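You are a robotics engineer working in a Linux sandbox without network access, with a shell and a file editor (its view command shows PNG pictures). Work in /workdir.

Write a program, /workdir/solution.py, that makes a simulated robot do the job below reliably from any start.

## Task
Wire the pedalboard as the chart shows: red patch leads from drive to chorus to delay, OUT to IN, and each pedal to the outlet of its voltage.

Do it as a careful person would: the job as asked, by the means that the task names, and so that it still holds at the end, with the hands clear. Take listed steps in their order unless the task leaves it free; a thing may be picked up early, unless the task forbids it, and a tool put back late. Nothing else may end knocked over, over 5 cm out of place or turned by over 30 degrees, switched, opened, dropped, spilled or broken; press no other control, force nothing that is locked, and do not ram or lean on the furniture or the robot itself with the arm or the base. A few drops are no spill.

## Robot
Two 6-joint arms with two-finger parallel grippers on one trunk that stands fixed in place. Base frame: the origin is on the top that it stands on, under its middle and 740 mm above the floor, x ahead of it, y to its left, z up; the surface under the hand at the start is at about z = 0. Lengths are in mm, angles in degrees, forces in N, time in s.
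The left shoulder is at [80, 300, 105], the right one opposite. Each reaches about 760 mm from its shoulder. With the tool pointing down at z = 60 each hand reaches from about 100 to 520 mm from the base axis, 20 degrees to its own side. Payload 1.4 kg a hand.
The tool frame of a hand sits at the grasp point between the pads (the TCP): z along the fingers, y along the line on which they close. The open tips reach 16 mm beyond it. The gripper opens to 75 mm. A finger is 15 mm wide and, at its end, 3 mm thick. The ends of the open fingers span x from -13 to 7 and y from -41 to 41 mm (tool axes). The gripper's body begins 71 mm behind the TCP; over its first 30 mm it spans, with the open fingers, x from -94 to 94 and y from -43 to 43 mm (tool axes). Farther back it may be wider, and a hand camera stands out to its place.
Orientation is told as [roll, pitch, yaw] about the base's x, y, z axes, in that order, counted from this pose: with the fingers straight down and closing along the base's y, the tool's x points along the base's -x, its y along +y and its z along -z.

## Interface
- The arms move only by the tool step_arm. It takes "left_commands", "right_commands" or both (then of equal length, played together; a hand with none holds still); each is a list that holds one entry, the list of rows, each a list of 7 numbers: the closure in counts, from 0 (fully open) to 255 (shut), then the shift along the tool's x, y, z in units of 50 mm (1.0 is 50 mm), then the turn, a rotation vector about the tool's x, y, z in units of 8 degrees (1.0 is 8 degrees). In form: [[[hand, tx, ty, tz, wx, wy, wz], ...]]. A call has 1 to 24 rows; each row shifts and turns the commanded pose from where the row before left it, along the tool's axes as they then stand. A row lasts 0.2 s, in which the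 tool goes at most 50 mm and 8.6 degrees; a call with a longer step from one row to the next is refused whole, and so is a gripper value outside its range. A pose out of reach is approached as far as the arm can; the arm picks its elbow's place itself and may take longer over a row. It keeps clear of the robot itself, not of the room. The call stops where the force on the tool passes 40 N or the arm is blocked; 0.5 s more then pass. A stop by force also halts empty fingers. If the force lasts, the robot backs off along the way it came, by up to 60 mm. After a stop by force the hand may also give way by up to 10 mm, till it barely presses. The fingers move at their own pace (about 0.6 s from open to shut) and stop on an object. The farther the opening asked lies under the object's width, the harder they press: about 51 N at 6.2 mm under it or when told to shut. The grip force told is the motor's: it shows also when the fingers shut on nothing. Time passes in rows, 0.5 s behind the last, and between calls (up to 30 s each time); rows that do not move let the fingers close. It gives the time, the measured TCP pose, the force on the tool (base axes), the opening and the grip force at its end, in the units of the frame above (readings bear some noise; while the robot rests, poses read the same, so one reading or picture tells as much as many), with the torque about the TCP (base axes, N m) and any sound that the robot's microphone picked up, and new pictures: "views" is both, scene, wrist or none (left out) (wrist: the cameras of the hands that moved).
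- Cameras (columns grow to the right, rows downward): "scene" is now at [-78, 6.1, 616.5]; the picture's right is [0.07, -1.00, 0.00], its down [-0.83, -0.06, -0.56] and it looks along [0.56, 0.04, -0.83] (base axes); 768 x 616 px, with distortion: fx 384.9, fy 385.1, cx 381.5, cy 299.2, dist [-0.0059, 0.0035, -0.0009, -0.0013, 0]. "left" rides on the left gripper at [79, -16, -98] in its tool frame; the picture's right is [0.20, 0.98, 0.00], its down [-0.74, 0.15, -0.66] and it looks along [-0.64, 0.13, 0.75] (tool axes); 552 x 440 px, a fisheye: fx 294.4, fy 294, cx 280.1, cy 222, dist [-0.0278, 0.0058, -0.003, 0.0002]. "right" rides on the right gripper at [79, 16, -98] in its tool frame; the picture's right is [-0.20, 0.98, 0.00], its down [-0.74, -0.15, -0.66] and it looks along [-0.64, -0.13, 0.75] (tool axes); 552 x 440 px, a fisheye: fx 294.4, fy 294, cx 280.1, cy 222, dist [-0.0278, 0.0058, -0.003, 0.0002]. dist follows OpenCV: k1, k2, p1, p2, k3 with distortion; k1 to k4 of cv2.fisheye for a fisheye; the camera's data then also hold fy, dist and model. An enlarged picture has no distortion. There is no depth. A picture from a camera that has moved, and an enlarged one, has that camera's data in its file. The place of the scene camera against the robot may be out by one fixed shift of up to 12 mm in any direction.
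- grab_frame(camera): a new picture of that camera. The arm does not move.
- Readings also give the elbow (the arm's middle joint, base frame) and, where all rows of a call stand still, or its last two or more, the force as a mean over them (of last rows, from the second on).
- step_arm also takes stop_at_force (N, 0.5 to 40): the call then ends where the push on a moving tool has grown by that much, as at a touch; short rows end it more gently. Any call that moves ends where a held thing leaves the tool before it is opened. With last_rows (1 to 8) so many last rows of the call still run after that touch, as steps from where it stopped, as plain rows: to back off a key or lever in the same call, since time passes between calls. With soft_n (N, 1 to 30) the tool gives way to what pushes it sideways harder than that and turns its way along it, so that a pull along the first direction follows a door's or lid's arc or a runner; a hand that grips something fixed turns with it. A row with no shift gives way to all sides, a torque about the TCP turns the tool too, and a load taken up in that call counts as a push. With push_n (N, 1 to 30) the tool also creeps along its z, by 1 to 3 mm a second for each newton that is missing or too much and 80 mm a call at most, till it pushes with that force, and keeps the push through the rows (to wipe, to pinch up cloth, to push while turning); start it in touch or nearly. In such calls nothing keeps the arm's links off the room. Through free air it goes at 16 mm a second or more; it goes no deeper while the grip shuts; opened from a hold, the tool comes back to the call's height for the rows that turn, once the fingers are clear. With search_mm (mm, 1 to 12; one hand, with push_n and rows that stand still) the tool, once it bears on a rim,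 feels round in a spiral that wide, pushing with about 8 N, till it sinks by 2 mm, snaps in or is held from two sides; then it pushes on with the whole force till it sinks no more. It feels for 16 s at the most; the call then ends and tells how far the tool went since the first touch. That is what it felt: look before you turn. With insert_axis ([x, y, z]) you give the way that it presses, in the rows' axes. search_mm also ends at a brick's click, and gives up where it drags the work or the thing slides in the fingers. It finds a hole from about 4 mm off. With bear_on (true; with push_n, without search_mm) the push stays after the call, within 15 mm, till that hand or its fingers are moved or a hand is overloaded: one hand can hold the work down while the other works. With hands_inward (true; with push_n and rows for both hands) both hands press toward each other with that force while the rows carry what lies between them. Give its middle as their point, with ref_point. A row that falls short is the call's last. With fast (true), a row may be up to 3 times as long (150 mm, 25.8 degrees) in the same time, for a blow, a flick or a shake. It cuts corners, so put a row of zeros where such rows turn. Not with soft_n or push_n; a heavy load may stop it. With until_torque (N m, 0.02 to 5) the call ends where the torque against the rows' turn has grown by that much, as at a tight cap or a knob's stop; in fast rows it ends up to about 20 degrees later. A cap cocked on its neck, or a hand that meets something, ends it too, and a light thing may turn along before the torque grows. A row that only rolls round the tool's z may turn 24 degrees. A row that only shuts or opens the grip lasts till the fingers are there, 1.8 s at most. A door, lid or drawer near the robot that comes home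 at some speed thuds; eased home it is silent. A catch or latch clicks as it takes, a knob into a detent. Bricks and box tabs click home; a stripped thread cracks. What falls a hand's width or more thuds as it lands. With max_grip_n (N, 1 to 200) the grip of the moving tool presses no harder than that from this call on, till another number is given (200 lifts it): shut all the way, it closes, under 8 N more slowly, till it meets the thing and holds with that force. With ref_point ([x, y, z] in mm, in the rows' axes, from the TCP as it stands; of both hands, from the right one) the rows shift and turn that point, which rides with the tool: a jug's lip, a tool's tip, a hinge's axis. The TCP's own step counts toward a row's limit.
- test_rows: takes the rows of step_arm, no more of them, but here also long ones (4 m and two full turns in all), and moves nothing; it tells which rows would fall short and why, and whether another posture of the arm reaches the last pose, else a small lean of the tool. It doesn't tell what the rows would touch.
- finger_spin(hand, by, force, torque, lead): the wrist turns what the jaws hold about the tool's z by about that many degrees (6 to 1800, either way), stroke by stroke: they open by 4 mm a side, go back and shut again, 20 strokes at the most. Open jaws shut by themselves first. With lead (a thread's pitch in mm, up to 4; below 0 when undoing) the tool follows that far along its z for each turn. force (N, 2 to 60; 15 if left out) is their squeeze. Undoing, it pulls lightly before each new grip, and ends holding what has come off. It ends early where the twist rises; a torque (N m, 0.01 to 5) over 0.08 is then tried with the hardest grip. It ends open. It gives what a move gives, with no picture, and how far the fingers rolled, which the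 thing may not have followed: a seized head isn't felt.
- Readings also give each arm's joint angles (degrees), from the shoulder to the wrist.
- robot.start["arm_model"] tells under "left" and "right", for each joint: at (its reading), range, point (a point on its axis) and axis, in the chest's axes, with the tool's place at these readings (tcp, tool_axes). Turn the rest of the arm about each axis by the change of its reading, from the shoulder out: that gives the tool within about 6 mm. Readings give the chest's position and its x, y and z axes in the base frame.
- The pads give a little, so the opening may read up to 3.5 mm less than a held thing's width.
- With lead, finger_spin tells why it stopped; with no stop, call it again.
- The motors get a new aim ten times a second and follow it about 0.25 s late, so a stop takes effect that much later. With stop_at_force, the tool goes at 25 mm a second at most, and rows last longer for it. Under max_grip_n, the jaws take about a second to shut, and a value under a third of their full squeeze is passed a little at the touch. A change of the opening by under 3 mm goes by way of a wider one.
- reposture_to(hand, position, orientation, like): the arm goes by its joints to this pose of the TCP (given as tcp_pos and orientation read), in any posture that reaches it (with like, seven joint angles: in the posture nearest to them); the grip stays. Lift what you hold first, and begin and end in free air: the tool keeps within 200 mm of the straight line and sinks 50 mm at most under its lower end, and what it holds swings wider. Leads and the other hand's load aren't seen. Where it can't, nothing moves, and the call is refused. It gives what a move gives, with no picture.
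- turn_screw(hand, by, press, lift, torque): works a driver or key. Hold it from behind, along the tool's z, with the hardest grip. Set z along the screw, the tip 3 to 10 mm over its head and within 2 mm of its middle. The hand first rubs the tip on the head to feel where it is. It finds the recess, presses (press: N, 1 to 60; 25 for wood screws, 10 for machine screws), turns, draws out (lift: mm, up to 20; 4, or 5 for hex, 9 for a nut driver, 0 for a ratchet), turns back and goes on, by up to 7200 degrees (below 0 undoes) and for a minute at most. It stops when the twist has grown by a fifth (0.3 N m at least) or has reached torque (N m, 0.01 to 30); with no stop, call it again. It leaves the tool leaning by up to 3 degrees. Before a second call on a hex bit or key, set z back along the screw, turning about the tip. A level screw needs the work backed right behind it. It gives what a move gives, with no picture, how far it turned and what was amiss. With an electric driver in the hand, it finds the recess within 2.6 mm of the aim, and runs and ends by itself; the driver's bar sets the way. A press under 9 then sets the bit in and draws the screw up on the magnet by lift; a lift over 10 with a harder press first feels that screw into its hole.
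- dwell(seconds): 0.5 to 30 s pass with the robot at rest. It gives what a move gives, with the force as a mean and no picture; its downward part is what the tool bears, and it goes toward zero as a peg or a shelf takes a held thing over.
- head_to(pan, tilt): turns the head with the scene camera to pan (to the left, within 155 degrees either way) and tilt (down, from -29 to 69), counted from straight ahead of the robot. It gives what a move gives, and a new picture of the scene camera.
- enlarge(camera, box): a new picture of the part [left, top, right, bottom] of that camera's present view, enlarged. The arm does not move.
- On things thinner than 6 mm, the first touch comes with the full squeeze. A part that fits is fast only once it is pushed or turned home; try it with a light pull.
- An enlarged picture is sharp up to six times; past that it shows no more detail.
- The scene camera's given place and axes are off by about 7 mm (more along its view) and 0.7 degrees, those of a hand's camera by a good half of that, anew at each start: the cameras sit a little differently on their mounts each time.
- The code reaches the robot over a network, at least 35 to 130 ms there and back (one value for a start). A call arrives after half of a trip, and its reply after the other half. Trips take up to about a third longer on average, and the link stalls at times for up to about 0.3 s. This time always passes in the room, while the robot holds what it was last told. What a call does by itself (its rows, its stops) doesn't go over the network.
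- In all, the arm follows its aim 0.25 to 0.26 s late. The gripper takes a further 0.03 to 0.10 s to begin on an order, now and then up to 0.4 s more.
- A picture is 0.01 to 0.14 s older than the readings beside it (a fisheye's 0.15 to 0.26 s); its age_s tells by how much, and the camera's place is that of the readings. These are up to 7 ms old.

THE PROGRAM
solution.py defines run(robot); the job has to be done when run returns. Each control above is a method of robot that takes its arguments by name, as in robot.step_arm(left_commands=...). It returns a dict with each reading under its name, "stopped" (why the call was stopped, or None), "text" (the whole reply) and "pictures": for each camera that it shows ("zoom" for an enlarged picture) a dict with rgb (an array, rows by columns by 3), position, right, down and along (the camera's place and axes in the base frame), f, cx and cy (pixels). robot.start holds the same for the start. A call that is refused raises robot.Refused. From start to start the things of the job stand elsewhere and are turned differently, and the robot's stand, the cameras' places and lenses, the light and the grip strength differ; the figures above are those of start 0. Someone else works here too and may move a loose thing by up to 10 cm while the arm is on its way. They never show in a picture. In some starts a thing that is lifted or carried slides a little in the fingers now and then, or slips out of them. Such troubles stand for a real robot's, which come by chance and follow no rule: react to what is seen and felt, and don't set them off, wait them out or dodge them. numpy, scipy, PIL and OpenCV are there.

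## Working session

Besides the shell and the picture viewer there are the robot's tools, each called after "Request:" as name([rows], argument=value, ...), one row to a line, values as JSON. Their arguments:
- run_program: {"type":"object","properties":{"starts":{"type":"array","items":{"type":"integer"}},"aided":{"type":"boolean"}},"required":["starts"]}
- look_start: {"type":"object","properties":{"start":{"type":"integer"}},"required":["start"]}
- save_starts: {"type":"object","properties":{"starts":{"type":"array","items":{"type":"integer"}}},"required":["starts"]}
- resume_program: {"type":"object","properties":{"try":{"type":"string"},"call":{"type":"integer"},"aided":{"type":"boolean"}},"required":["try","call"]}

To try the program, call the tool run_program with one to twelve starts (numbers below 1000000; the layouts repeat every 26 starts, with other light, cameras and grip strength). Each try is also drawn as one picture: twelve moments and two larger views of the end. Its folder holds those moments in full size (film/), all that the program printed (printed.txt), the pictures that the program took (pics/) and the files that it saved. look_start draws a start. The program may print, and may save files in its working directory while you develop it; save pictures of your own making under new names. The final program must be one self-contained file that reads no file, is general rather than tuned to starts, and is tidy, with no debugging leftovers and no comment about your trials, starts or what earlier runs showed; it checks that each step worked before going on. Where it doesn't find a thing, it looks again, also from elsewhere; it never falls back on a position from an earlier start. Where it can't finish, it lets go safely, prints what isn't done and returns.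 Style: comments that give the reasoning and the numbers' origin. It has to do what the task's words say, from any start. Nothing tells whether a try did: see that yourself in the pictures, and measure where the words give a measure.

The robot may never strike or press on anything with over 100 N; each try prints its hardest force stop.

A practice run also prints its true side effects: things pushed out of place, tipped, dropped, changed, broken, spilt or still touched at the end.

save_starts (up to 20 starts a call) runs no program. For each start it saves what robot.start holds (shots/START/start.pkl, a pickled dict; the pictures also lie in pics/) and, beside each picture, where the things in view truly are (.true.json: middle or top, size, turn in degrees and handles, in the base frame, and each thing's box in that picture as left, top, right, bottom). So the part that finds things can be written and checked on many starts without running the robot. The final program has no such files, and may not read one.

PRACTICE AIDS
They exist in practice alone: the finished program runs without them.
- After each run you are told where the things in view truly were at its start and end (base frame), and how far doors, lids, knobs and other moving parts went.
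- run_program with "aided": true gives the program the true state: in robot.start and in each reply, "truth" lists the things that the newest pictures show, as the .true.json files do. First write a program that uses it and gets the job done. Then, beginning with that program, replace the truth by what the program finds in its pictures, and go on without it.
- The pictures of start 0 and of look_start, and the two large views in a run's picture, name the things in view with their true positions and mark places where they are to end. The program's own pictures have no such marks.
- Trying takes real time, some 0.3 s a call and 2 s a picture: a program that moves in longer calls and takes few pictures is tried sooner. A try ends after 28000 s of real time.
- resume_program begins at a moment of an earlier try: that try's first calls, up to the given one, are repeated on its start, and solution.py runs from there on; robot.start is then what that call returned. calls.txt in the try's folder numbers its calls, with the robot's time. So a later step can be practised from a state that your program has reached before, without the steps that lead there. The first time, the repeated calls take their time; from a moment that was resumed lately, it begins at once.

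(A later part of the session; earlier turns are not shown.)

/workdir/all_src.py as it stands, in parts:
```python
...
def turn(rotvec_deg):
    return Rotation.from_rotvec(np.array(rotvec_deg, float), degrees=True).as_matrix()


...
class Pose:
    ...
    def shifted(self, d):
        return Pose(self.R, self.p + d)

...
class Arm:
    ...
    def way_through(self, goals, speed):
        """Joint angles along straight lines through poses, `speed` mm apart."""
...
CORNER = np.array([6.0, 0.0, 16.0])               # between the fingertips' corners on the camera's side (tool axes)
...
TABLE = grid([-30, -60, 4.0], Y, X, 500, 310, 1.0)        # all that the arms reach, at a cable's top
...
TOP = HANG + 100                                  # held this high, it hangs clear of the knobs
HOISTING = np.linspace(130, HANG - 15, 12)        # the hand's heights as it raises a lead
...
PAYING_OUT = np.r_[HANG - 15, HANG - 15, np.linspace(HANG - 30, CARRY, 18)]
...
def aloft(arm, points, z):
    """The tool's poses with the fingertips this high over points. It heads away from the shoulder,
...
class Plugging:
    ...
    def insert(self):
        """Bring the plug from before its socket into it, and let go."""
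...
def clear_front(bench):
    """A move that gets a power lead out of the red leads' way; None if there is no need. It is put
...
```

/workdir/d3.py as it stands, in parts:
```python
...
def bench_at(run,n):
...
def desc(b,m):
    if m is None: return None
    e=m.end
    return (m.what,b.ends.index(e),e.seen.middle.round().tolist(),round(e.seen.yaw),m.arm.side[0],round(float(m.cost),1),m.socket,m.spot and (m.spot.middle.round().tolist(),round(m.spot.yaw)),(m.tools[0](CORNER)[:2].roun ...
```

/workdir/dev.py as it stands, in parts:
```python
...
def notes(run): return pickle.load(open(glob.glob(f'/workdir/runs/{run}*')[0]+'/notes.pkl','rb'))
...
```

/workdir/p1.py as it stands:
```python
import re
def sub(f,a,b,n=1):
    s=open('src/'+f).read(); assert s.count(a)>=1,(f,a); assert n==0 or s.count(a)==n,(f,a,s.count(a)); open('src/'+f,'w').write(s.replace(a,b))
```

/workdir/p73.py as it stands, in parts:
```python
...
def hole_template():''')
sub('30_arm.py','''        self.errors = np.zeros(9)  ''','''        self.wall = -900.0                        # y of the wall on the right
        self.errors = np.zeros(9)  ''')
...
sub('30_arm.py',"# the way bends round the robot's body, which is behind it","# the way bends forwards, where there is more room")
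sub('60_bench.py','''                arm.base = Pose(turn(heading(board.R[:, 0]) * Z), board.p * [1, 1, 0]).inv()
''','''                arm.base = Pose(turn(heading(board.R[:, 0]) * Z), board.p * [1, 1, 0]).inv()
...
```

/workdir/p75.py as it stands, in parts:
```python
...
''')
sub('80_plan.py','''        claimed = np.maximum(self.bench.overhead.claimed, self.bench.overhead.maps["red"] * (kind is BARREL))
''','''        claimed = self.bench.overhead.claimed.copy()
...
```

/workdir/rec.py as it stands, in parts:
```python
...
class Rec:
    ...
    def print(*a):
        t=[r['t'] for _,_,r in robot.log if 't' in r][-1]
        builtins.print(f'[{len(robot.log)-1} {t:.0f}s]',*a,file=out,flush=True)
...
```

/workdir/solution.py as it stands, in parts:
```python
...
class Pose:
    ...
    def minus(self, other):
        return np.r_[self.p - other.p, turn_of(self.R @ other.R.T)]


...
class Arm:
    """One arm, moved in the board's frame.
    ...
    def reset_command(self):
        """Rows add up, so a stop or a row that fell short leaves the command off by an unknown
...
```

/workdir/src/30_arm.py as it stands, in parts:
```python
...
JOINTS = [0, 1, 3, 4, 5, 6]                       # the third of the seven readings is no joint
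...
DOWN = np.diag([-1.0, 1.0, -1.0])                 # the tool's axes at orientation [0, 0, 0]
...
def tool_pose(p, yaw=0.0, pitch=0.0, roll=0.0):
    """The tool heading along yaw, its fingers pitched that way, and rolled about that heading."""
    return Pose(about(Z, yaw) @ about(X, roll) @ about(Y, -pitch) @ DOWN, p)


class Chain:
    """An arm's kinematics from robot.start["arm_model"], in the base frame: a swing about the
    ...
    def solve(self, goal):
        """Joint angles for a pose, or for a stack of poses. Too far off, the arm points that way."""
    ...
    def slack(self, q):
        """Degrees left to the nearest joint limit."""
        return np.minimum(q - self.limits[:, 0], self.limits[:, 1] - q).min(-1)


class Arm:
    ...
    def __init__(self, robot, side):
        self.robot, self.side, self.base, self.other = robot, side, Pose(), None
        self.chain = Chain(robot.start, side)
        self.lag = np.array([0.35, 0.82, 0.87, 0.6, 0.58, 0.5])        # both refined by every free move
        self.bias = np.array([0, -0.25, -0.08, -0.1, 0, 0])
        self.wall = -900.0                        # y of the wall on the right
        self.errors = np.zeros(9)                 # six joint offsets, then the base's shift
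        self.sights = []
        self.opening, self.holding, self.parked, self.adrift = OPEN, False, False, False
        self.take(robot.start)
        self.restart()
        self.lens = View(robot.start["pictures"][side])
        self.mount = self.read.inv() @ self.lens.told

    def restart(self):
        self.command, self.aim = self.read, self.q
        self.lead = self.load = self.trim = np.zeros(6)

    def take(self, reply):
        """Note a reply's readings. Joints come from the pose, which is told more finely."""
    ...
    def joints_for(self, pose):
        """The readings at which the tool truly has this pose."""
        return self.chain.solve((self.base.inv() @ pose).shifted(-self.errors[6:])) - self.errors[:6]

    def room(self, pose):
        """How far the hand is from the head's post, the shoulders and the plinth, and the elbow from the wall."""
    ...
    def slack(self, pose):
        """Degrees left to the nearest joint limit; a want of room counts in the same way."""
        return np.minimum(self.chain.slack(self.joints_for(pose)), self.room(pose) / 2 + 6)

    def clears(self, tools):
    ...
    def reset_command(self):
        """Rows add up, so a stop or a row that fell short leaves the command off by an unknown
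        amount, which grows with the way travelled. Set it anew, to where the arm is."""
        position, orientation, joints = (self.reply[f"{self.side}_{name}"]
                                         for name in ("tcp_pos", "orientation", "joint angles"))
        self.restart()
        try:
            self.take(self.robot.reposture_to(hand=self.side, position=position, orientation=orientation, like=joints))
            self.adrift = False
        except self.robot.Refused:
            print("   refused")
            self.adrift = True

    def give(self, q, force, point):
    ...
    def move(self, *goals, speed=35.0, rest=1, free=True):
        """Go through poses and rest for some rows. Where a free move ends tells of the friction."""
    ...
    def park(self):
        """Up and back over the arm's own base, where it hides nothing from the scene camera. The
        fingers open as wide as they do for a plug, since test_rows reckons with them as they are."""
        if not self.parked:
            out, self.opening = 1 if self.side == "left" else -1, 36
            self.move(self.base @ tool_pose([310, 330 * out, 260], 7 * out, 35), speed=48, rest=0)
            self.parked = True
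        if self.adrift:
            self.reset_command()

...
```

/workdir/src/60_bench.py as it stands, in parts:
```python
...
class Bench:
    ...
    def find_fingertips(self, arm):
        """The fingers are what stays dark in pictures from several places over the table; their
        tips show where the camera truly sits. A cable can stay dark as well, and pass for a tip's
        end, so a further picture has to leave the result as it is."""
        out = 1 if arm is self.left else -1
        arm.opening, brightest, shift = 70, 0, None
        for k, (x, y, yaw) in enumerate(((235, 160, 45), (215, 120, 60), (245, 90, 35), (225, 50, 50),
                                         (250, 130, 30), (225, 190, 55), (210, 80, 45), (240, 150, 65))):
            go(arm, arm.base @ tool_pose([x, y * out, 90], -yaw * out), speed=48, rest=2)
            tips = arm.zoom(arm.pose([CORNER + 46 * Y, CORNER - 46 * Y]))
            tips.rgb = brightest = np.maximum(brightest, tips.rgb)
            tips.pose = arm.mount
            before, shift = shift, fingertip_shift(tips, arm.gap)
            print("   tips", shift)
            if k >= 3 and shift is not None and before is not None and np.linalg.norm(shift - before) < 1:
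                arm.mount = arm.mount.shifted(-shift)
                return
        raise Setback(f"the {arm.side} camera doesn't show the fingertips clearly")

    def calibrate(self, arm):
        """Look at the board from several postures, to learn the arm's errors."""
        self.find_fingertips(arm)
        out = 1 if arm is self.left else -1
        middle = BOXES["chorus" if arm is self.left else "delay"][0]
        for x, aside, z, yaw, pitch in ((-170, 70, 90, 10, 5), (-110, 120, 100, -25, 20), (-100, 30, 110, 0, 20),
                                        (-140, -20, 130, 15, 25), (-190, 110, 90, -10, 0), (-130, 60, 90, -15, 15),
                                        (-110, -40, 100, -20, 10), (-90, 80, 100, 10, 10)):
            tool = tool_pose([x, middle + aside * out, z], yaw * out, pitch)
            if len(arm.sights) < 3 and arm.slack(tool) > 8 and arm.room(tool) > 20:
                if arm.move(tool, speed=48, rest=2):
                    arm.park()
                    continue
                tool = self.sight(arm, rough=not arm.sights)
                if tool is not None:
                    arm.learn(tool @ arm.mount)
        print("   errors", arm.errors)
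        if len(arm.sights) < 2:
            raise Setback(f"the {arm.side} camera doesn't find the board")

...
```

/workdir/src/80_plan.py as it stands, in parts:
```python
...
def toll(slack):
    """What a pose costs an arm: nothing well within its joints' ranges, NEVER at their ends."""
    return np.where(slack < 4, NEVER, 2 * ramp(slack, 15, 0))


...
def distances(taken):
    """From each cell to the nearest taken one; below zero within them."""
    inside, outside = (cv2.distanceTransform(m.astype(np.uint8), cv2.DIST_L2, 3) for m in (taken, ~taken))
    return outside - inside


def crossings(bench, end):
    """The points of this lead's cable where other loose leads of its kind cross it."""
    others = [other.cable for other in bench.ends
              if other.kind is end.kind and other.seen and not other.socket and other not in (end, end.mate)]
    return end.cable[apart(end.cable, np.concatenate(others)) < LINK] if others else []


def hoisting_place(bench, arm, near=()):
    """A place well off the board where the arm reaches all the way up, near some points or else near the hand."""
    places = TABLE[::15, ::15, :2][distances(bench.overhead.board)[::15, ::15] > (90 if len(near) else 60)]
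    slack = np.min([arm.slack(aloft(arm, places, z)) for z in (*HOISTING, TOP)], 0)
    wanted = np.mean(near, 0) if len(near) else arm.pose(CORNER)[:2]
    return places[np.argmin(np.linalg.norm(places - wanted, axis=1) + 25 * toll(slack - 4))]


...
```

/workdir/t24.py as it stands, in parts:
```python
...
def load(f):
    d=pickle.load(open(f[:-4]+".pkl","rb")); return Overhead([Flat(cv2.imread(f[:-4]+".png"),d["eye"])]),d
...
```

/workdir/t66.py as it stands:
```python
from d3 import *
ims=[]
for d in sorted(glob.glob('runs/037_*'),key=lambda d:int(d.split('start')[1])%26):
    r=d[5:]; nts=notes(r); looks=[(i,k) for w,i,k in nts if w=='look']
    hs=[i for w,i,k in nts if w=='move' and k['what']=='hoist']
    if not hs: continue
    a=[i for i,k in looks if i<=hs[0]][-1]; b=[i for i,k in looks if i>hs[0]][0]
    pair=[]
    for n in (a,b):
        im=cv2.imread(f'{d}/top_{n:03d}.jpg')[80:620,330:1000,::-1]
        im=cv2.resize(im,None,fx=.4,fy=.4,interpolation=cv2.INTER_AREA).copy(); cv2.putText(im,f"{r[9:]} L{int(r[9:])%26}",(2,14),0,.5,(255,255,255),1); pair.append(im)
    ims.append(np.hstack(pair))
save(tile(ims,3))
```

```bash
cd /workdir && cat > p80.py <<'E'
from p1 import sub
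sub('30_arm.py','''        """Degrees left to the nearest joint limit; a want of room counts in the same way."""
        return np.minimum(self.chain.slack(self.joints_for(pose)), self.room(pose) / 2 + 6)
''','''        """Degrees left to the nearest joint limit. A want of room counts in the same way, and so does a
        wrist near the axis of the arm's swing, where a small step would take half a turn."""
        x, y, _ = np.moveaxis(pose.R @ self.chain.wrist + pose.p - self.base(self.chain.points[0]), -1, 0)
        return np.min([self.chain.slack(self.joints_for(pose)), self.room(pose) / 2 + 6, np.hypot(x, y) / 2 - 15], 0)
''')
sub('30_arm.py','''        amount, which grows with the way travelled. Set it anew, to where the arm is."""
        position, orientation, joints = (self.reply[f"{self.side}_{name}"]
                                         for name in ("tcp_pos", "orientation", "joint angles"))
        self.restart()
        try:
            self.take(self.robot.reposture_to(hand=self.side, position=position, orientation=orientation, like=joints))
            self.adrift = False
        except self.robot.Refused:
            print("   refused")
            self.adrift = True
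''','''        amount, which grows with the way travelled. Set it anew, to where the arm is. An arm that
        has got into another posture than the one that Chain solves for goes to its berth instead."""
        usual = np.abs(np.array(self.reply[self.side + "_joint angles"])[JOINTS] - self.q).max() < 30
        pose = self.read if usual else self.berth
        self.restart()
        try:
            self.take(self.robot.reposture_to(
                hand=self.side, position=pose.p.tolist(), like=np.insert(self.chain.solve(pose), 2, 0).tolist(),
                orientation=Rotation.from_matrix(pose.R @ DOWN).as_euler("xyz", degrees=True).tolist()))
            self.command, self.aim, self.adrift = pose, self.chain.solve(pose), False
        except self.robot.Refused:
            print("   refused")
            self.adrift = True
''')
sub('30_arm.py','''        """Up and back over the arm's own base, where it hides nothing from the scene camera. The
        fingers open as wide as they do for a plug, since test_rows reckons with them as they are."""
        if not self.parked:
            out, self.opening = 1 if self.side == "left" else -1, 36
            self.move(self.base @ tool_pose([310, 330 * out, 260], 7 * out, 35), speed=48, rest=0)
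            self.parked = True
''','''        """Go to the berth. The fingers open as wide as they do for a plug, since test_rows reckons
        with them as they are."""
        if not self.parked:
            self.opening = 36
            self.move(self.base @ self.berth, speed=48, rest=0)
            self.parked = True
''')
sub('30_arm.py','''        self.chain = Chain(robot.start, side)
''','''        self.chain = Chain(robot.start, side)
        self.out = 1 if side == "left" else -1
        self.berth = tool_pose([310, 330 * self.out, 260], 7 * self.out, 35)      # it hides nothing from the scene camera
''')
sub('60_bench.py','''        out = 1 if arm is self.left else -1
        arm.opening, brightest, shift = 70, 0, None
''','''        arm.opening, brightest, shift = 70, 0, None
''')
sub('60_bench.py','''tool_pose([x, y * out, 90], -yaw * out)''','''tool_pose([x, y * arm.out, 90], -yaw * arm.out)''')
sub('60_bench.py','''        out = 1 if arm is self.left else -1
        middle =''','''        middle =''')
sub('60_bench.py','''tool_pose([x, middle + aside * out, z], yaw * out, pitch)''','''tool_pose([x, middle + aside * arm.out, z], yaw * arm.out, pitch)''')
E
PYTHONPATH=. python p80.py && grep -n "\bout\b" src/60_bench.py | head; python t66.py; cat d3.py
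```

```text
6:    points = [(x, side * (opening / 2 + out), CORNER[2] - up)
7:              for up in (0, 7, 15, 25, 40, 60) for side in (-1, 1) for out in (0, 3 + 0.4 * up)
116:        """Take the arms out of the way, and find the board and all loose plugs."""
122:        for hole, view in itertools.product(HOLES, views[:2]):    # a plug can be pulled out again by its cable
124:                print(f"Setback: a plug has come out of the {hole.socket[0]}")
173:            go(arm, arm.base @ tool_pose([x, y * arm.out, 90], -yaw * arm.out), speed=48, rest=2)
191:            tool = tool_pose([x, middle + aside * arm.out, z], yaw * arm.out, pitch)
204:        """Boxes (low corner, high corner) that the hands must keep out of."""
215:            if end.kind is PATCH:                 # its stiff cable stands out before it bends
from d2 import *
class Fake:
    def __init__(s,start): s.start=start
    def test_rows(s,**k): return {'text':''}
_logs={}
def bench_at(run,n):
    "the bench at the look that ended with call n"
    run=run.replace('/','_start')
    if run not in _logs: _logs.clear(); _logs[run]=loadlog(run),notes(run)
    log,nts=_logs[run]; st=log[0][2]; st=dict(st,pictures={c:dict(p,rgb=cv2.imread(p['file'])[:,:,::-1]) for c,p in st['pictures'].items()})
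    b=Bench(Fake(st)); k=[k for w,i,k in nts if w=='look' and i==n][0]
    zs=[pic(log,j) for j in [i for i in range(n+1) if log[i][0]=='enlarge' and log[i][1]['camera']=='scene' and log[i][1]['box'][2]-log[i][1]['box'][0]>200][-3:]]
    w=[i for i in range(n+1) if log[i][0]=='head_to' or log[i][0]=='grab_frame' and log[i][1]['camera']=='scene'][-1]
    vs=zs+[pic(log,w)]
    for v in vs: v.pose=Pose(*k['scene'])
    b.scene=vs[-1]; b.views=vs; b.overhead=Overhead(vs); b.truth=log[w][2].get('truth')
    for arm in b.arms: arm.base=Pose(*k['base']); arm.wall=find_wall(vs[-1])
    b.feeds=[(BARREL,('supply',j),(p,POWER)) for p,j in zip(PEDALS,outlets_for_pedals(vs[:2]))]
    for e,s in zip(b.ends,k['sockets']): e.socket=s
    if 'mates' in k:
        for e,m,c,t,s in zip(b.ends,k['mates'],k['caught'],k['traced'],k['sure']): e.mate=b.ends[m]; e.caught=c; e.traced=t; e.sureness=s
        for e,(seen,cable,tried,home) in zip(b.ends,k['ends']):
            e.seen=seen and Lying(e.kind,*seen); e.places=[e.seen]*bool(seen); e.cable=cable; e.home=home; e.tried=[t if isinstance(t,str) else (t[0],getattr(b,t[1])) for t in tried]
    else:
        for kind in (PATCH,BARREL):
            es=[e for e in b.ends if e.kind is kind]
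            if not all(e.socket for e in es): identify(b.overhead,es,{e:b.projected(e) for e in es if e.socket},b.beliefs[kind])
    for arm,err in zip(b.arms,k.get('errors',[])): arm.errors=err
    return b
def desc(b,m):
    if m is None: return None
    e=m.end
    return (m.what,b.ends.index(e),e.seen.middle.round().tolist(),round(e.seen.yaw),m.arm.side[0],round(float(m.cost),1),m.socket,m.spot and (m.spot.middle.round().tolist(),round(m.spot.yaw)),(m.tools[0](CORNER)[:2].round().tolist(),m.tools[-1](CORNER)[:2].round().tolist()) if m.what=='tow' else '')
```

View /workdir/v/a.png

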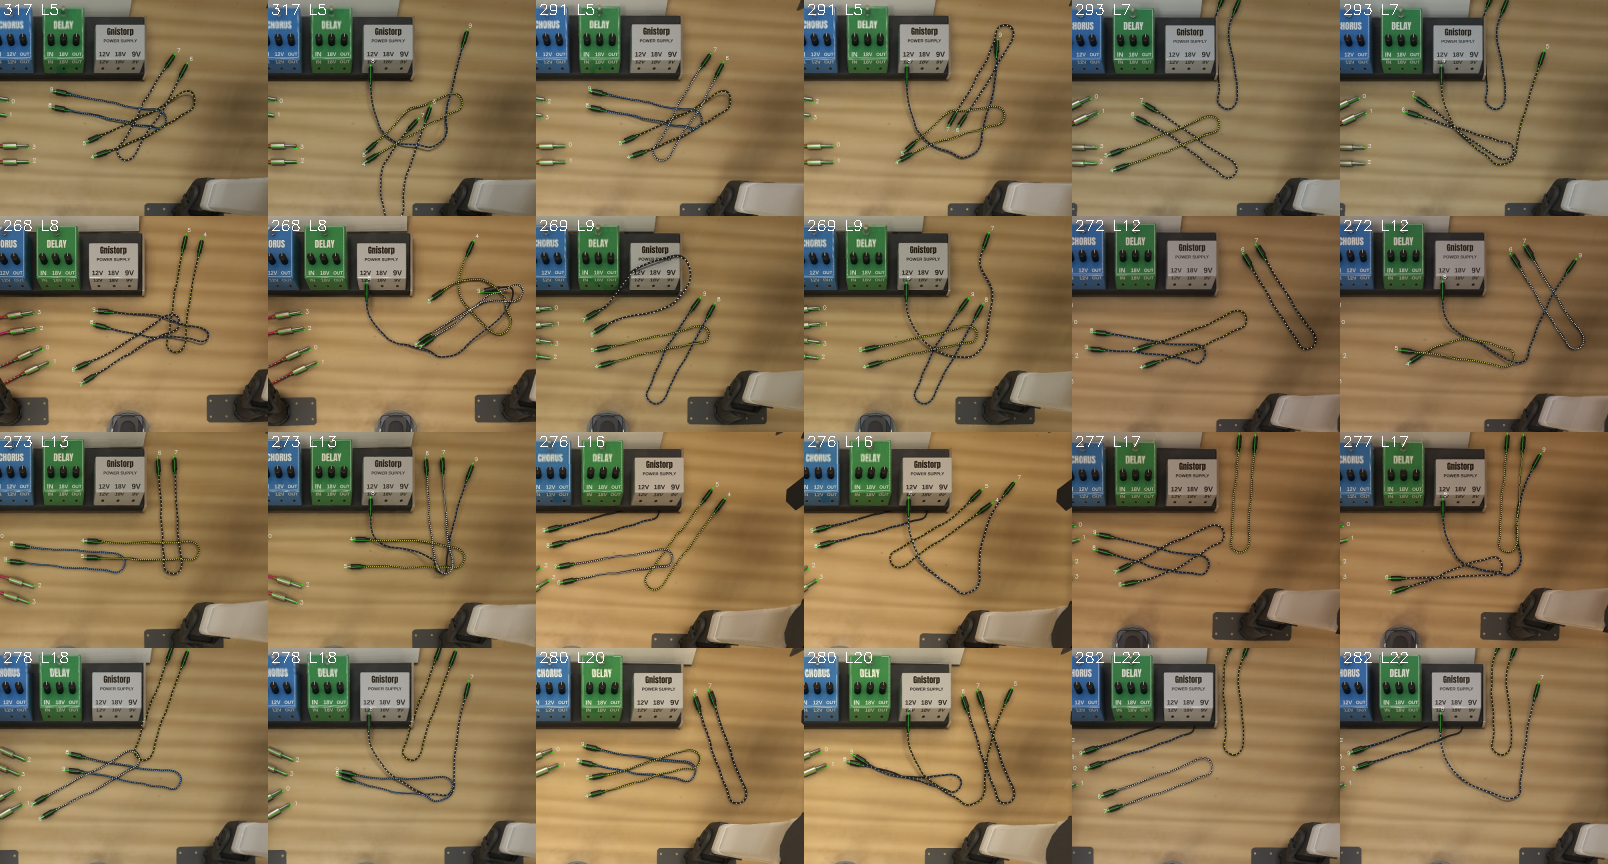

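```bash
cd /workdir && cat > p81.py <<'E'
from p1 import sub
sub('80_plan.py','''def hoisting_place(bench, arm, near=()):
    """A place well off the board where the arm reaches all the way up, near some points or else near the hand."""
    places = TABLE[::15, ::15, :2][distances(bench.overhead.board)[::15, ::15] > (90 if len(near) else 60)]
    slack = np.min([arm.slack(aloft(arm, places, z)) for z in (*HOISTING, TOP)], 0)
    wanted = np.mean(near, 0) if len(near) else arm.pose(CORNER)[:2]
    return places[np.argmin(np.linalg.norm(places - wanted, axis=1) + 25 * toll(slack - 4))]
''','''def hoisting_place(bench, arm, crossed=()):
    """A place well off the board and near the hand, where the arm reaches all the way up. Leads that
    lie across the rising one get dragged towards that place, and right under it they get lifted
    and bunched. So it is 70 mm short of the points where they cross."""
    places = TABLE[::15, ::15, :2][distances(bench.overhead.board)[::15, ::15] > (90 if len(crossed) else 60)]
    slack = np.min([arm.slack(aloft(arm, places, z)) for z in (*HOISTING, TOP)], 0)
    wanted = arm.pose(CORNER)[:2]
    if len(crossed):
        way = np.mean(crossed, 0) - wanted
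        wanted = wanted + way * (1 - 70 / max(70, np.linalg.norm(way)))
    return places[np.argmin(np.linalg.norm(places - wanted, axis=1) + 25 * toll(slack - 4))]
''')
E
PYTHONPATH=. python p81.py && cat > t80.py <<'E'
from d3 import *
for r in ('037/277','037/272','037/276','037/280','037/269','037/268','037/317'):
    nts=notes(r.replace('/','_start')); looks=[i for w,i,k in nts if w=='look']
    for h in [i for w,i,k in nts if w=='move' and k['what']=='hoist'][:2]:
        n=[i for i in looks if i<=h][-1]
        b=bench_at(r,n); m=clear_front(b)
        if not m or m.what!='hoist': print(r,n,desc(b,m)); continue
        arm=m.arm; arm.q=arm.aim=arm.joints_for(m.tools[0].shifted(60*Z)); arm.command=arm.chain.pose(arm.q)
        c=crossings(b,m.end); p=hoisting_place(b,arm,c)
        way=[aloft(arm,p,z) for z in (*HOISTING,TOP)]
        rad=lambda q:np.hypot(*(arm.chain.pose(q)(arm.chain.wrist)-arm.chain.points[0])[:2])
        qs=arm.way_through(way,25)
        po=[arm.joints_for(aloft(arm,m.path[0],z)) for z in np.linspace(TOP,PAYING_OUT[0],5)]+[arm.joints_for(aloft(arm,pt,z)) for pt,z in zip(m.path,PAYING_OUT)]
        print(r,n,desc(b,m),'cross',np.mean(c,0).round() if len(c) else None,'place',p,'rad',round(min(map(rad,qs))),round(min(map(rad,po))))
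E
python t80.py
```

```text
037/277 44 ('hoist', 8, [-100.0, 31.0], 75, 'r', 1.2, ('supply', 0), ([125.0, -401.0], -16), '') cross [-116. -138.] place [-115.  -65.] rad 127 61
037/277 104 ('hoist', 6, [-165.0, -32.0], 91, 'r', 2.0, ('supply', 2), ([124.0, -447.0], -9), '') cross [-141. -245.] place [-130. -155.] rad 45 84
037/272 44 ('hoist', 8, [-93.0, 37.0], 83, 'r', 1.4, ('supply', 0), ([56.0, -465.0], -38), '') cross [-129. -149.] place [-115.  -80.] rad 169 80
037/272 103 ('hoist', 5, [-137.0, -56.0], 82, 'r', 1.6, ('supply', 2), ([23.0, -481.0], -29), '') cross [-119. -239.] place [-130. -170.] rad 94 78
037/276 44 ('hoist', 6, [-173.0, 29.0], 102, 'r', 1.3, ('supply', 0), ([52.0, -411.0], -26), '') cross [-117. -200.] place [-115. -125.] rad 77 68
037/276 102 ('hoist', 4, [9.0, -342.0], -54, 'r', 1.5, ('supply', 2), ([36.0, -455.0], -21), '') cross [ -89. -168.] place [ -55. -335.] rad 95 85
037/280 44 ('hoist', 4, [-164.0, -41.0], 106, 'r', 1.3, ('supply', 0), ([66.0, -399.0], -21), '') cross [-100. -181.] place [-130. -110.] rad 88 77
037/280 185 ('hoist', 8, [-94.0, -125.0], 76, 'r', 3.8, ('supply', 2), ([51.0, -457.0], -19), '') cross [-146. -289.] place [-115. -215.] rad 48 94
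037/269 44 ('hoist', 6, [-82.0, -50.0], 122, 'r', 8.8, ('supply', 0), ([139.0, -363.0], -5), '') cross None place [-85. -65.] rad 171 75
037/269 106 ('hoist', 5, [-131.0, -56.0], 102, 'r', 1.5, ('supply', 2), ([124.0, -435.0], -6), '') cross [-107. -239.] place [-115. -170.] rad 67 77
037/268 44 ('hoist', 8, [-76.0, -143.0], 75, 'r', 1.6, ('supply', 0), ([83.0, -439.0], -29), '') cross [ -87. -303.] place [-115. -170.] rad 176 153
037/268 407 None
037/317 44 ('hoist', 8, [-72.0, -40.0], 79, 'r', 1.2, ('supply', 0), ([81.0, -399.0], -19), '') cross [ -98. -265.] place [-115. -200.] rad 67 71
037/317 103 ('hoist', 5, [-169.0, -147.0], 133, 'r', 1.4, ('supply', 2), ([66.0, -458.0], -17), '') cross [-118. -261.] place [-145. -185.] rad 53 73
```

```bash
cd /workdir && cat src/*.py > solution.py && cat >> solution.py <<'E'

import pickle
def run(robot):
    log=pickle.load(open('/workdir/runs/037_start277/log.pkl','rb'))
    st=log[0][2]; st=dict(st,pictures={c:dict(p,rgb=np.zeros((440,552,3),np.uint8)) for c,p in st['pictures'].items()})
    class R:
        start=st
        Refused=robot.Refused
        def __getattr__(s,n): return getattr(robot,n)
    arm=Arm(R(),'right'); arm.take(robot.dwell(seconds=0.5)); arm.opening=0
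    print(arm.reply['right_joint angles'],arm.q)
    arm.reset_command()
    print(arm.reply['text'],arm.q,arm.aim,arm.adrift)
    arm.move(arm.berth.shifted(-100*Z)); print(arm.reply['right_joint angles'],arm.pose.minus(arm.berth))
    arm.reset_command(); print(arm.reply['right_joint angles'],arm.pose.minus(arm.berth))
E
```

```text
(no output)
```

Request:
resume_program(try="runs/037_start277", call=135)

```text
start 277: the program ran to its end; ended at 174 s after 5 calls; force stops 0; side effects: pb power b is still touched; picture: runs/038_start277/film.png
truly, at the start (base frame, mm): red patch lead middle [184.0, 296.0, 3.0]; patch plug middle [209.0, 194.0, 7.0], turned -9.0 degrees; patch plug middle [169.0, 194.0, 7.0], turned -7.0 degrees; red patch lead middle [249.0, 280.0, 3.0]; patch plug middle [296.0, 187.0, 7.0], turned -153.0 degrees; patch plug middle [258.0, 175.0, 7.0], turned -148.0 degrees; black power lead middle [245.0, -117.0, 3.0]; black power plug middle [163.0, 11.0, 6.0], turned 24.0 degrees; black power plug middle [201.0, 26.0, 6.0], turned 14.0 degrees; black power lead middle [228.0, -69.0, 3.0]; black power plug middle [239.0, 78.0, 5.0], turned -13.0 degrees; black power plug middle [279.0, 75.0, 5.0], turned -9.0 degrees; black power lead middle [366.0, -268.0, 2.0]; black power plug middle [516.0, -256.0, 6.0], turned -83.0 degrees; black power plug middle [514.0, -296.0, 6.0], turned -75.0 degrees; pedalboard middle [409.0, 50.0, 40.0], turned -89.0 degrees
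truly, at the end (base frame, mm): red patch lead middle [184.0, 296.0, 3.0]; patch plug middle [209.0, 194.0, 7.0], turned -9.0 degrees; patch plug middle [169.0, 194.0, 7.0], turned -7.0 degrees; red patch lead middle [249.0, 280.0, 3.0]; patch plug middle [296.0, 187.0, 7.0], turned -153.0 degrees; patch plug middle [258.0, 175.0, 7.0], turned -148.0 degrees; black power lead middle [142.0, -124.0, 261.0]; black power plug middle [202.0, -169.0, 15.0], turned -127.0 degrees; black power plug middle [102.0, -119.0, 505.0], turned -129.0 degrees; black power lead middle [269.0, -226.0, 9.0]; black power plug middle [328.0, -93.0, 40.0], turned -92.0 degrees; black power plug middle [459.0, -323.0, 6.0], turned -114.0 degrees; black power lead middle [366.0, -268.0, 2.0]; black power plug middle [516.0, -256.0, 6.0], turned -85.0 degrees; black power plug middle [514.0, -296.0, 6.0], turned -69.0 degrees; pedalboard middle [409.0, 50.0, 40.0], turned -89.0 degrees
[-19.1, -55.3, 0.0, 118.2, -88.2, 14.7, 24.7] [ 161.06743538  -53.04684656  118.54648834  -40.80105344  165.33606885
 -155.90921666]
   refused
t: 172.4
left_tcp_pos: [330.7, 312.9, 265.6]
left_orientation: [-1.8, -35.0, 7.3]
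left_force: [-1.4, 0.3, -1.6]
left_mean force: [-0.83, -0.2, -0.12]
left_torque: [0.01, 0.01, 0.07]
left_finger_gap: 35.9
left_finger_force: 0.0
left_joint angles: [-2.9, -15.0, 0.0, 88.4, 71.6, 90.6, 3.6]
left_elbow: [7.8, 297.8, 361.2]
right_tcp_pos: [102.4, -139.6, 526.4]
right_orientation: [-103.3, 1.3, 167.0]
right_force: [-1.8, -0.4, -1.1]
right_mean force: [-1.54, -0.12, -1.08]
right_torque: [0.06, 0.0, 0.03]
right_finger_gap: 9.5
right_finger_force: 56.8
right_joint angles: [-19.1, -55.3, 0.0, 118.2, -88.2, 14.7, 24.7]
right_elbow: [-127.3, -238.6, 253.7]
chest position: [-0.1, 0.1, 104.9]
chest axes: [[1.0, 0.0, 0.0], [0.0, 1.0, 0.0], [0.0, 0.0, 1.0]]
head pan, tilt: [0.1, 56.1] [ 161.06743538  -53.04684656  118.54648834  -40.80105344  165.33606885
 -155.90921666] [ 161.06743538  -53.04684656  118.54648834  -40.80105344  165.33606885
 -155.90921666] True
   short: ['right hand out of reach, approached as far as the arm can: row 4 (row 4: joint 4 at its end (1 is at the shoulder); short by 5.0 mm and 4.0 degrees)']
   refused
[-23.4, -58.3, 0.0, 118.9, -86.6, 15.2, 51.5] [-212.8         198.5         244.3         -23.40843281  -97.2137542
   85.88434217]
   refused
[-23.4, -58.3, 0.0, 118.9, -86.6, 15.2, 51.5] [-212.8         198.5         244.3         -23.40843281  -97.2137542
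   85.88434217]
```

```bash
cd /workdir && cat src/*.py > solution.py && cat >> solution.py <<'E'

import pickle
def run(robot):
    np.set_printoptions(precision=1,suppress=True,linewidth=200)
    log=pickle.load(open('/workdir/runs/037_start277/log.pkl','rb'))
    st=log[0][2]; st=dict(st,pictures={c:dict(p,rgb=np.zeros((440,552,3),np.uint8)) for c,p in st['pictures'].items()})
    class R:
        start=st
        Refused=robot.Refused
        def __getattr__(s,n): return getattr(robot,n)
    arm=Arm(R(),'right'); arm.take(robot.dwell(seconds=0.5)); arm.opening=0
    q=np.array(arm.reply['right_joint angles'])[JOINTS]
    goal=arm.chain.solve(arm.berth)
    def to(pose,like):
        try:
            arm.take(robot.reposture_to(hand='right', position=pose.p.tolist(), like=np.insert(like, 2, 0).tolist(),
                orientation=Rotation.from_matrix(pose.R @ DOWN).as_euler("xyz", degrees=True).tolist()))
            print('ok',like,arm.reply['right_joint angles'],arm.read.p)
        except robot.Refused as e: print('refused',like,e)
    to(arm.berth,goal)
    for t in (.25,.5,.75,1):
        k=q+t*(goal-q); to(arm.chain.pose(k),k)
E
```

```text
(no output)
```

Request:
resume_program(try="runs/037_start277", call=135)

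```text
start 277: the program ran to its end; ended at 176 s after 6 calls; force stops 0; side effects: pb power b is still touched; picture: runs/039_start277/film.png
truly, at the start (base frame, mm): red patch lead middle [184.0, 296.0, 3.0]; patch plug middle [209.0, 194.0, 7.0], turned -9.0 degrees; patch plug middle [169.0, 194.0, 7.0], turned -7.0 degrees; red patch lead middle [249.0, 280.0, 3.0]; patch plug middle [296.0, 187.0, 7.0], turned -153.0 degrees; patch plug middle [258.0, 175.0, 7.0], turned -148.0 degrees; black power lead middle [245.0, -117.0, 3.0]; black power plug middle [163.0, 11.0, 6.0], turned 24.0 degrees; black power plug middle [201.0, 26.0, 6.0], turned 14.0 degrees; black power lead middle [228.0, -69.0, 3.0]; black power plug middle [239.0, 78.0, 5.0], turned -13.0 degrees; black power plug middle [279.0, 75.0, 5.0], turned -9.0 degrees; black power lead middle [366.0, -268.0, 2.0]; black power plug middle [516.0, -256.0, 6.0], turned -83.0 degrees; black power plug middle [514.0, -296.0, 6.0], turned -75.0 degrees; pedalboard middle [409.0, 50.0, 40.0], turned -89.0 degrees
truly, at the end (base frame, mm): red patch lead middle [184.0, 296.0, 3.0]; patch plug middle [209.0, 194.0, 7.0], turned -9.0 degrees; patch plug middle [169.0, 194.0, 7.0], turned -7.0 degrees; red patch lead middle [249.0, 280.0, 3.0]; patch plug middle [296.0, 187.0, 7.0], turned -153.0 degrees; patch plug middle [258.0, 175.0, 7.0], turned -148.0 degrees; black power lead middle [366.0, -303.0, 90.0]; black power plug middle [285.0, -197.0, 6.0], turned 58.0 degrees; black power plug middle [331.0, -327.0, 242.0], turned 154.0 degrees; black power lead middle [269.0, -227.0, 9.0]; black power plug middle [328.0, -93.0, 40.0], turned -92.0 degrees; black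 power plug middle [459.0, -323.0, 6.0], turned -114.0 degrees; black power lead middle [366.0, -268.0, 2.0]; black power plug middle [516.0, -255.0, 6.0], turned -85.0 degrees; black power plug middle [514.0, -296.0, 6.0], turned -67.0 degrees; pedalboard middle [409.0, 50.0, 40.0], turned -89.0 degrees
refused [ -6.8 -19.3  92.6  71.7  90.1   0.1] it found no way there; nothing moved
ok [-16.  -46.3 111.8 -48.2  33.6  18.6] [-16.0, -46.2, 0.0, 112.9, -51.7, 30.8, 19.5] [ 206.1 -185.5  570.4]
ok [-13.  -37.3 105.4  -8.2  52.4  12.4] [-13.3, -37.0, 0.0, 105.7, -11.4, 49.6, 13.3] [ 333.9 -245.6  529.3]
ok [ -9.9 -28.3  99.   31.8  71.3   6.3] [-10.3, -28.0, 0.0, 99.6, 28.1, 68.9, 6.8] [ 392.7 -294.4  391. ]
ok [ -6.8 -19.3  92.6  71.7  90.1   0.1] [-7.2, -19.4, 0.0, 94.2, 68.0, 88.1, 1.0] [ 322.1 -326.7  258.4]
```

```bash
cd /workdir && cat > p82.py <<'E'
from p1 import sub
sub('30_arm.py','''        has got into another posture than the one that Chain solves for goes to its berth instead."""
        usual = np.abs(np.array(self.reply[self.side + "_joint angles"])[JOINTS] - self.q).max() < 30
        pose = self.read if usual else self.berth
        self.restart()
        try:
            self.take(self.robot.reposture_to(
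                hand=self.side, position=pose.p.tolist(), like=np.insert(self.chain.solve(pose), 2, 0).tolist(),
                orientation=Rotation.from_matrix(pose.R @ DOWN).as_euler("xyz", degrees=True).tolist()))
            self.command, self.aim, self.adrift = pose, self.chain.solve(pose), False
''','''        has got into another posture than the one that Chain solves for goes to its berth instead,
        in steps that are short enough for reposture_to."""
        joints = np.array(self.reply[self.side + "_joint angles"])[JOINTS]
        usual = np.abs(joints - self.q).max() < 30
        self.restart()
        try:
            for q in [self.q] if usual else np.linspace(joints, self.chain.solve(self.berth), 5)[1:]:
                pose = self.chain.pose(q)
                angles = Rotation.from_matrix(pose.R @ DOWN).as_euler("xyz", degrees=True)
                self.take(self.robot.reposture_to(hand=self.side, position=pose.p.tolist(),
                                                  orientation=angles.tolist(), like=np.insert(q, 2, 0).tolist()))
                self.command, self.aim = pose, q
            self.adrift = False
''')
E
PYTHONPATH=. python p82.py && cat src/*.py > solution.py && cat >> solution.py <<'E'

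import pickle
def run(robot):
    np.set_printoptions(precision=1,suppress=True,linewidth=200)
    log=pickle.load(open('/workdir/runs/037_start277/log.pkl','rb'))
    st=log[0][2]; st=dict(st,pictures={c:dict(p,rgb=np.zeros((440,552,3),np.uint8)) for c,p in st['pictures'].items()})
    class R:
        start=st
        Refused=robot.Refused
        def __getattr__(s,n): return getattr(robot,n)
    arm=Arm(R(),'right'); arm.take(robot.dwell(seconds=0.5)); arm.opening=0
    arm.reset_command()
    print(arm.reply['right_joint angles'],arm.q,arm.aim,arm.adrift)
    arm.move(arm.berth.shifted(-100*Z)); print(arm.reply['right_joint angles'],arm.pose.minus(arm.berth))
    arm.reset_command(); print(arm.reply['right_joint angles'],arm.pose.minus(arm.berth))
    arm.move(arm.berth); print(arm.reply['right_joint angles'],arm.pose.minus(arm.berth))
E
```

```text
(no output)
```

Request:
resume_program(try="runs/037_start277", call=135)

```text
start 277: the program ran to its end; ended at 181 s after 8 calls; force stops 0; side effects: pb power b is still touched; picture: runs/040_start277/film.png
truly, at the start (base frame, mm): red patch lead middle [184.0, 296.0, 3.0]; patch plug middle [209.0, 194.0, 7.0], turned -9.0 degrees; patch plug middle [169.0, 194.0, 7.0], turned -7.0 degrees; red patch lead middle [249.0, 280.0, 3.0]; patch plug middle [296.0, 187.0, 7.0], turned -153.0 degrees; patch plug middle [258.0, 175.0, 7.0], turned -148.0 degrees; black power lead middle [245.0, -117.0, 3.0]; black power plug middle [163.0, 11.0, 6.0], turned 24.0 degrees; black power plug middle [201.0, 26.0, 6.0], turned 14.0 degrees; black power lead middle [228.0, -69.0, 3.0]; black power plug middle [239.0, 78.0, 5.0], turned -13.0 degrees; black power plug middle [279.0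, 75.0, 5.0], turned -9.0 degrees; black power lead middle [366.0, -268.0, 2.0]; black power plug middle [516.0, -256.0, 6.0], turned -83.0 degrees; black power plug middle [514.0, -296.0, 6.0], turned -75.0 degrees; pedalboard middle [409.0, 50.0, 40.0], turned -89.0 degrees
truly, at the end (base frame, mm): red patch lead middle [184.0, 296.0, 3.0]; patch plug middle [209.0, 194.0, 7.0], turned -9.0 degrees; patch plug middle [169.0, 194.0, 7.0], turned -7.0 degrees; red patch lead middle [249.0, 280.0, 3.0]; patch plug middle [296.0, 187.0, 7.0], turned -153.0 degrees; patch plug middle [258.0, 175.0, 7.0], turned -148.0 degrees; black power lead middle [341.0, -209.0, 112.0]; black power plug middle [371.0, -238.0, 6.0], turned 102.0 degrees; black power plug middle [324.0, -330.0, 244.0], turned 146.0 degrees; black power lead middle [269.0, -226.0, 9.0]; black power plug middle [328.0, -93.0, 40.0], turned -92.0 degrees; black power plug middle [459.0, -323.0, 6.0], turned -114.0 degrees; black power lead middle [366.0, -269.0, 2.0]; black power plug middle [516.0, -256.0, 6.0], turned -78.0 degrees; black power plug middle [514.0, -296.0, 6.0], turned -59.0 degrees; pedalboard middle [409.0, 50.0, 40.0], turned -89.0 degrees
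[-6.9, -19.2, 0.0, 94.0, 68.2, 88.4, 1.3] [ -6.9 -19.2  94.   68.1  88.4   1.3] [ -6.8 -19.3  92.6  71.7  90.1   0.1] False
[-6.9, -27.1, 0.0, 121.1, 51.1, 89.7, 0.8] [ -1.8   1.6 -99.5   0.8   0.1  -0.4]
[-7.0, -27.1, 0.0, 121.1, 50.9, 89.6, 0.8] [ -1.    1.3 -99.2   0.8  -0.2  -0.3]
[-7.0, -19.1, 0.0, 92.6, 71.1, 90.0, 0.1] [ 3.  -0.8  0.1  0.  -0.4 -0.1]
```

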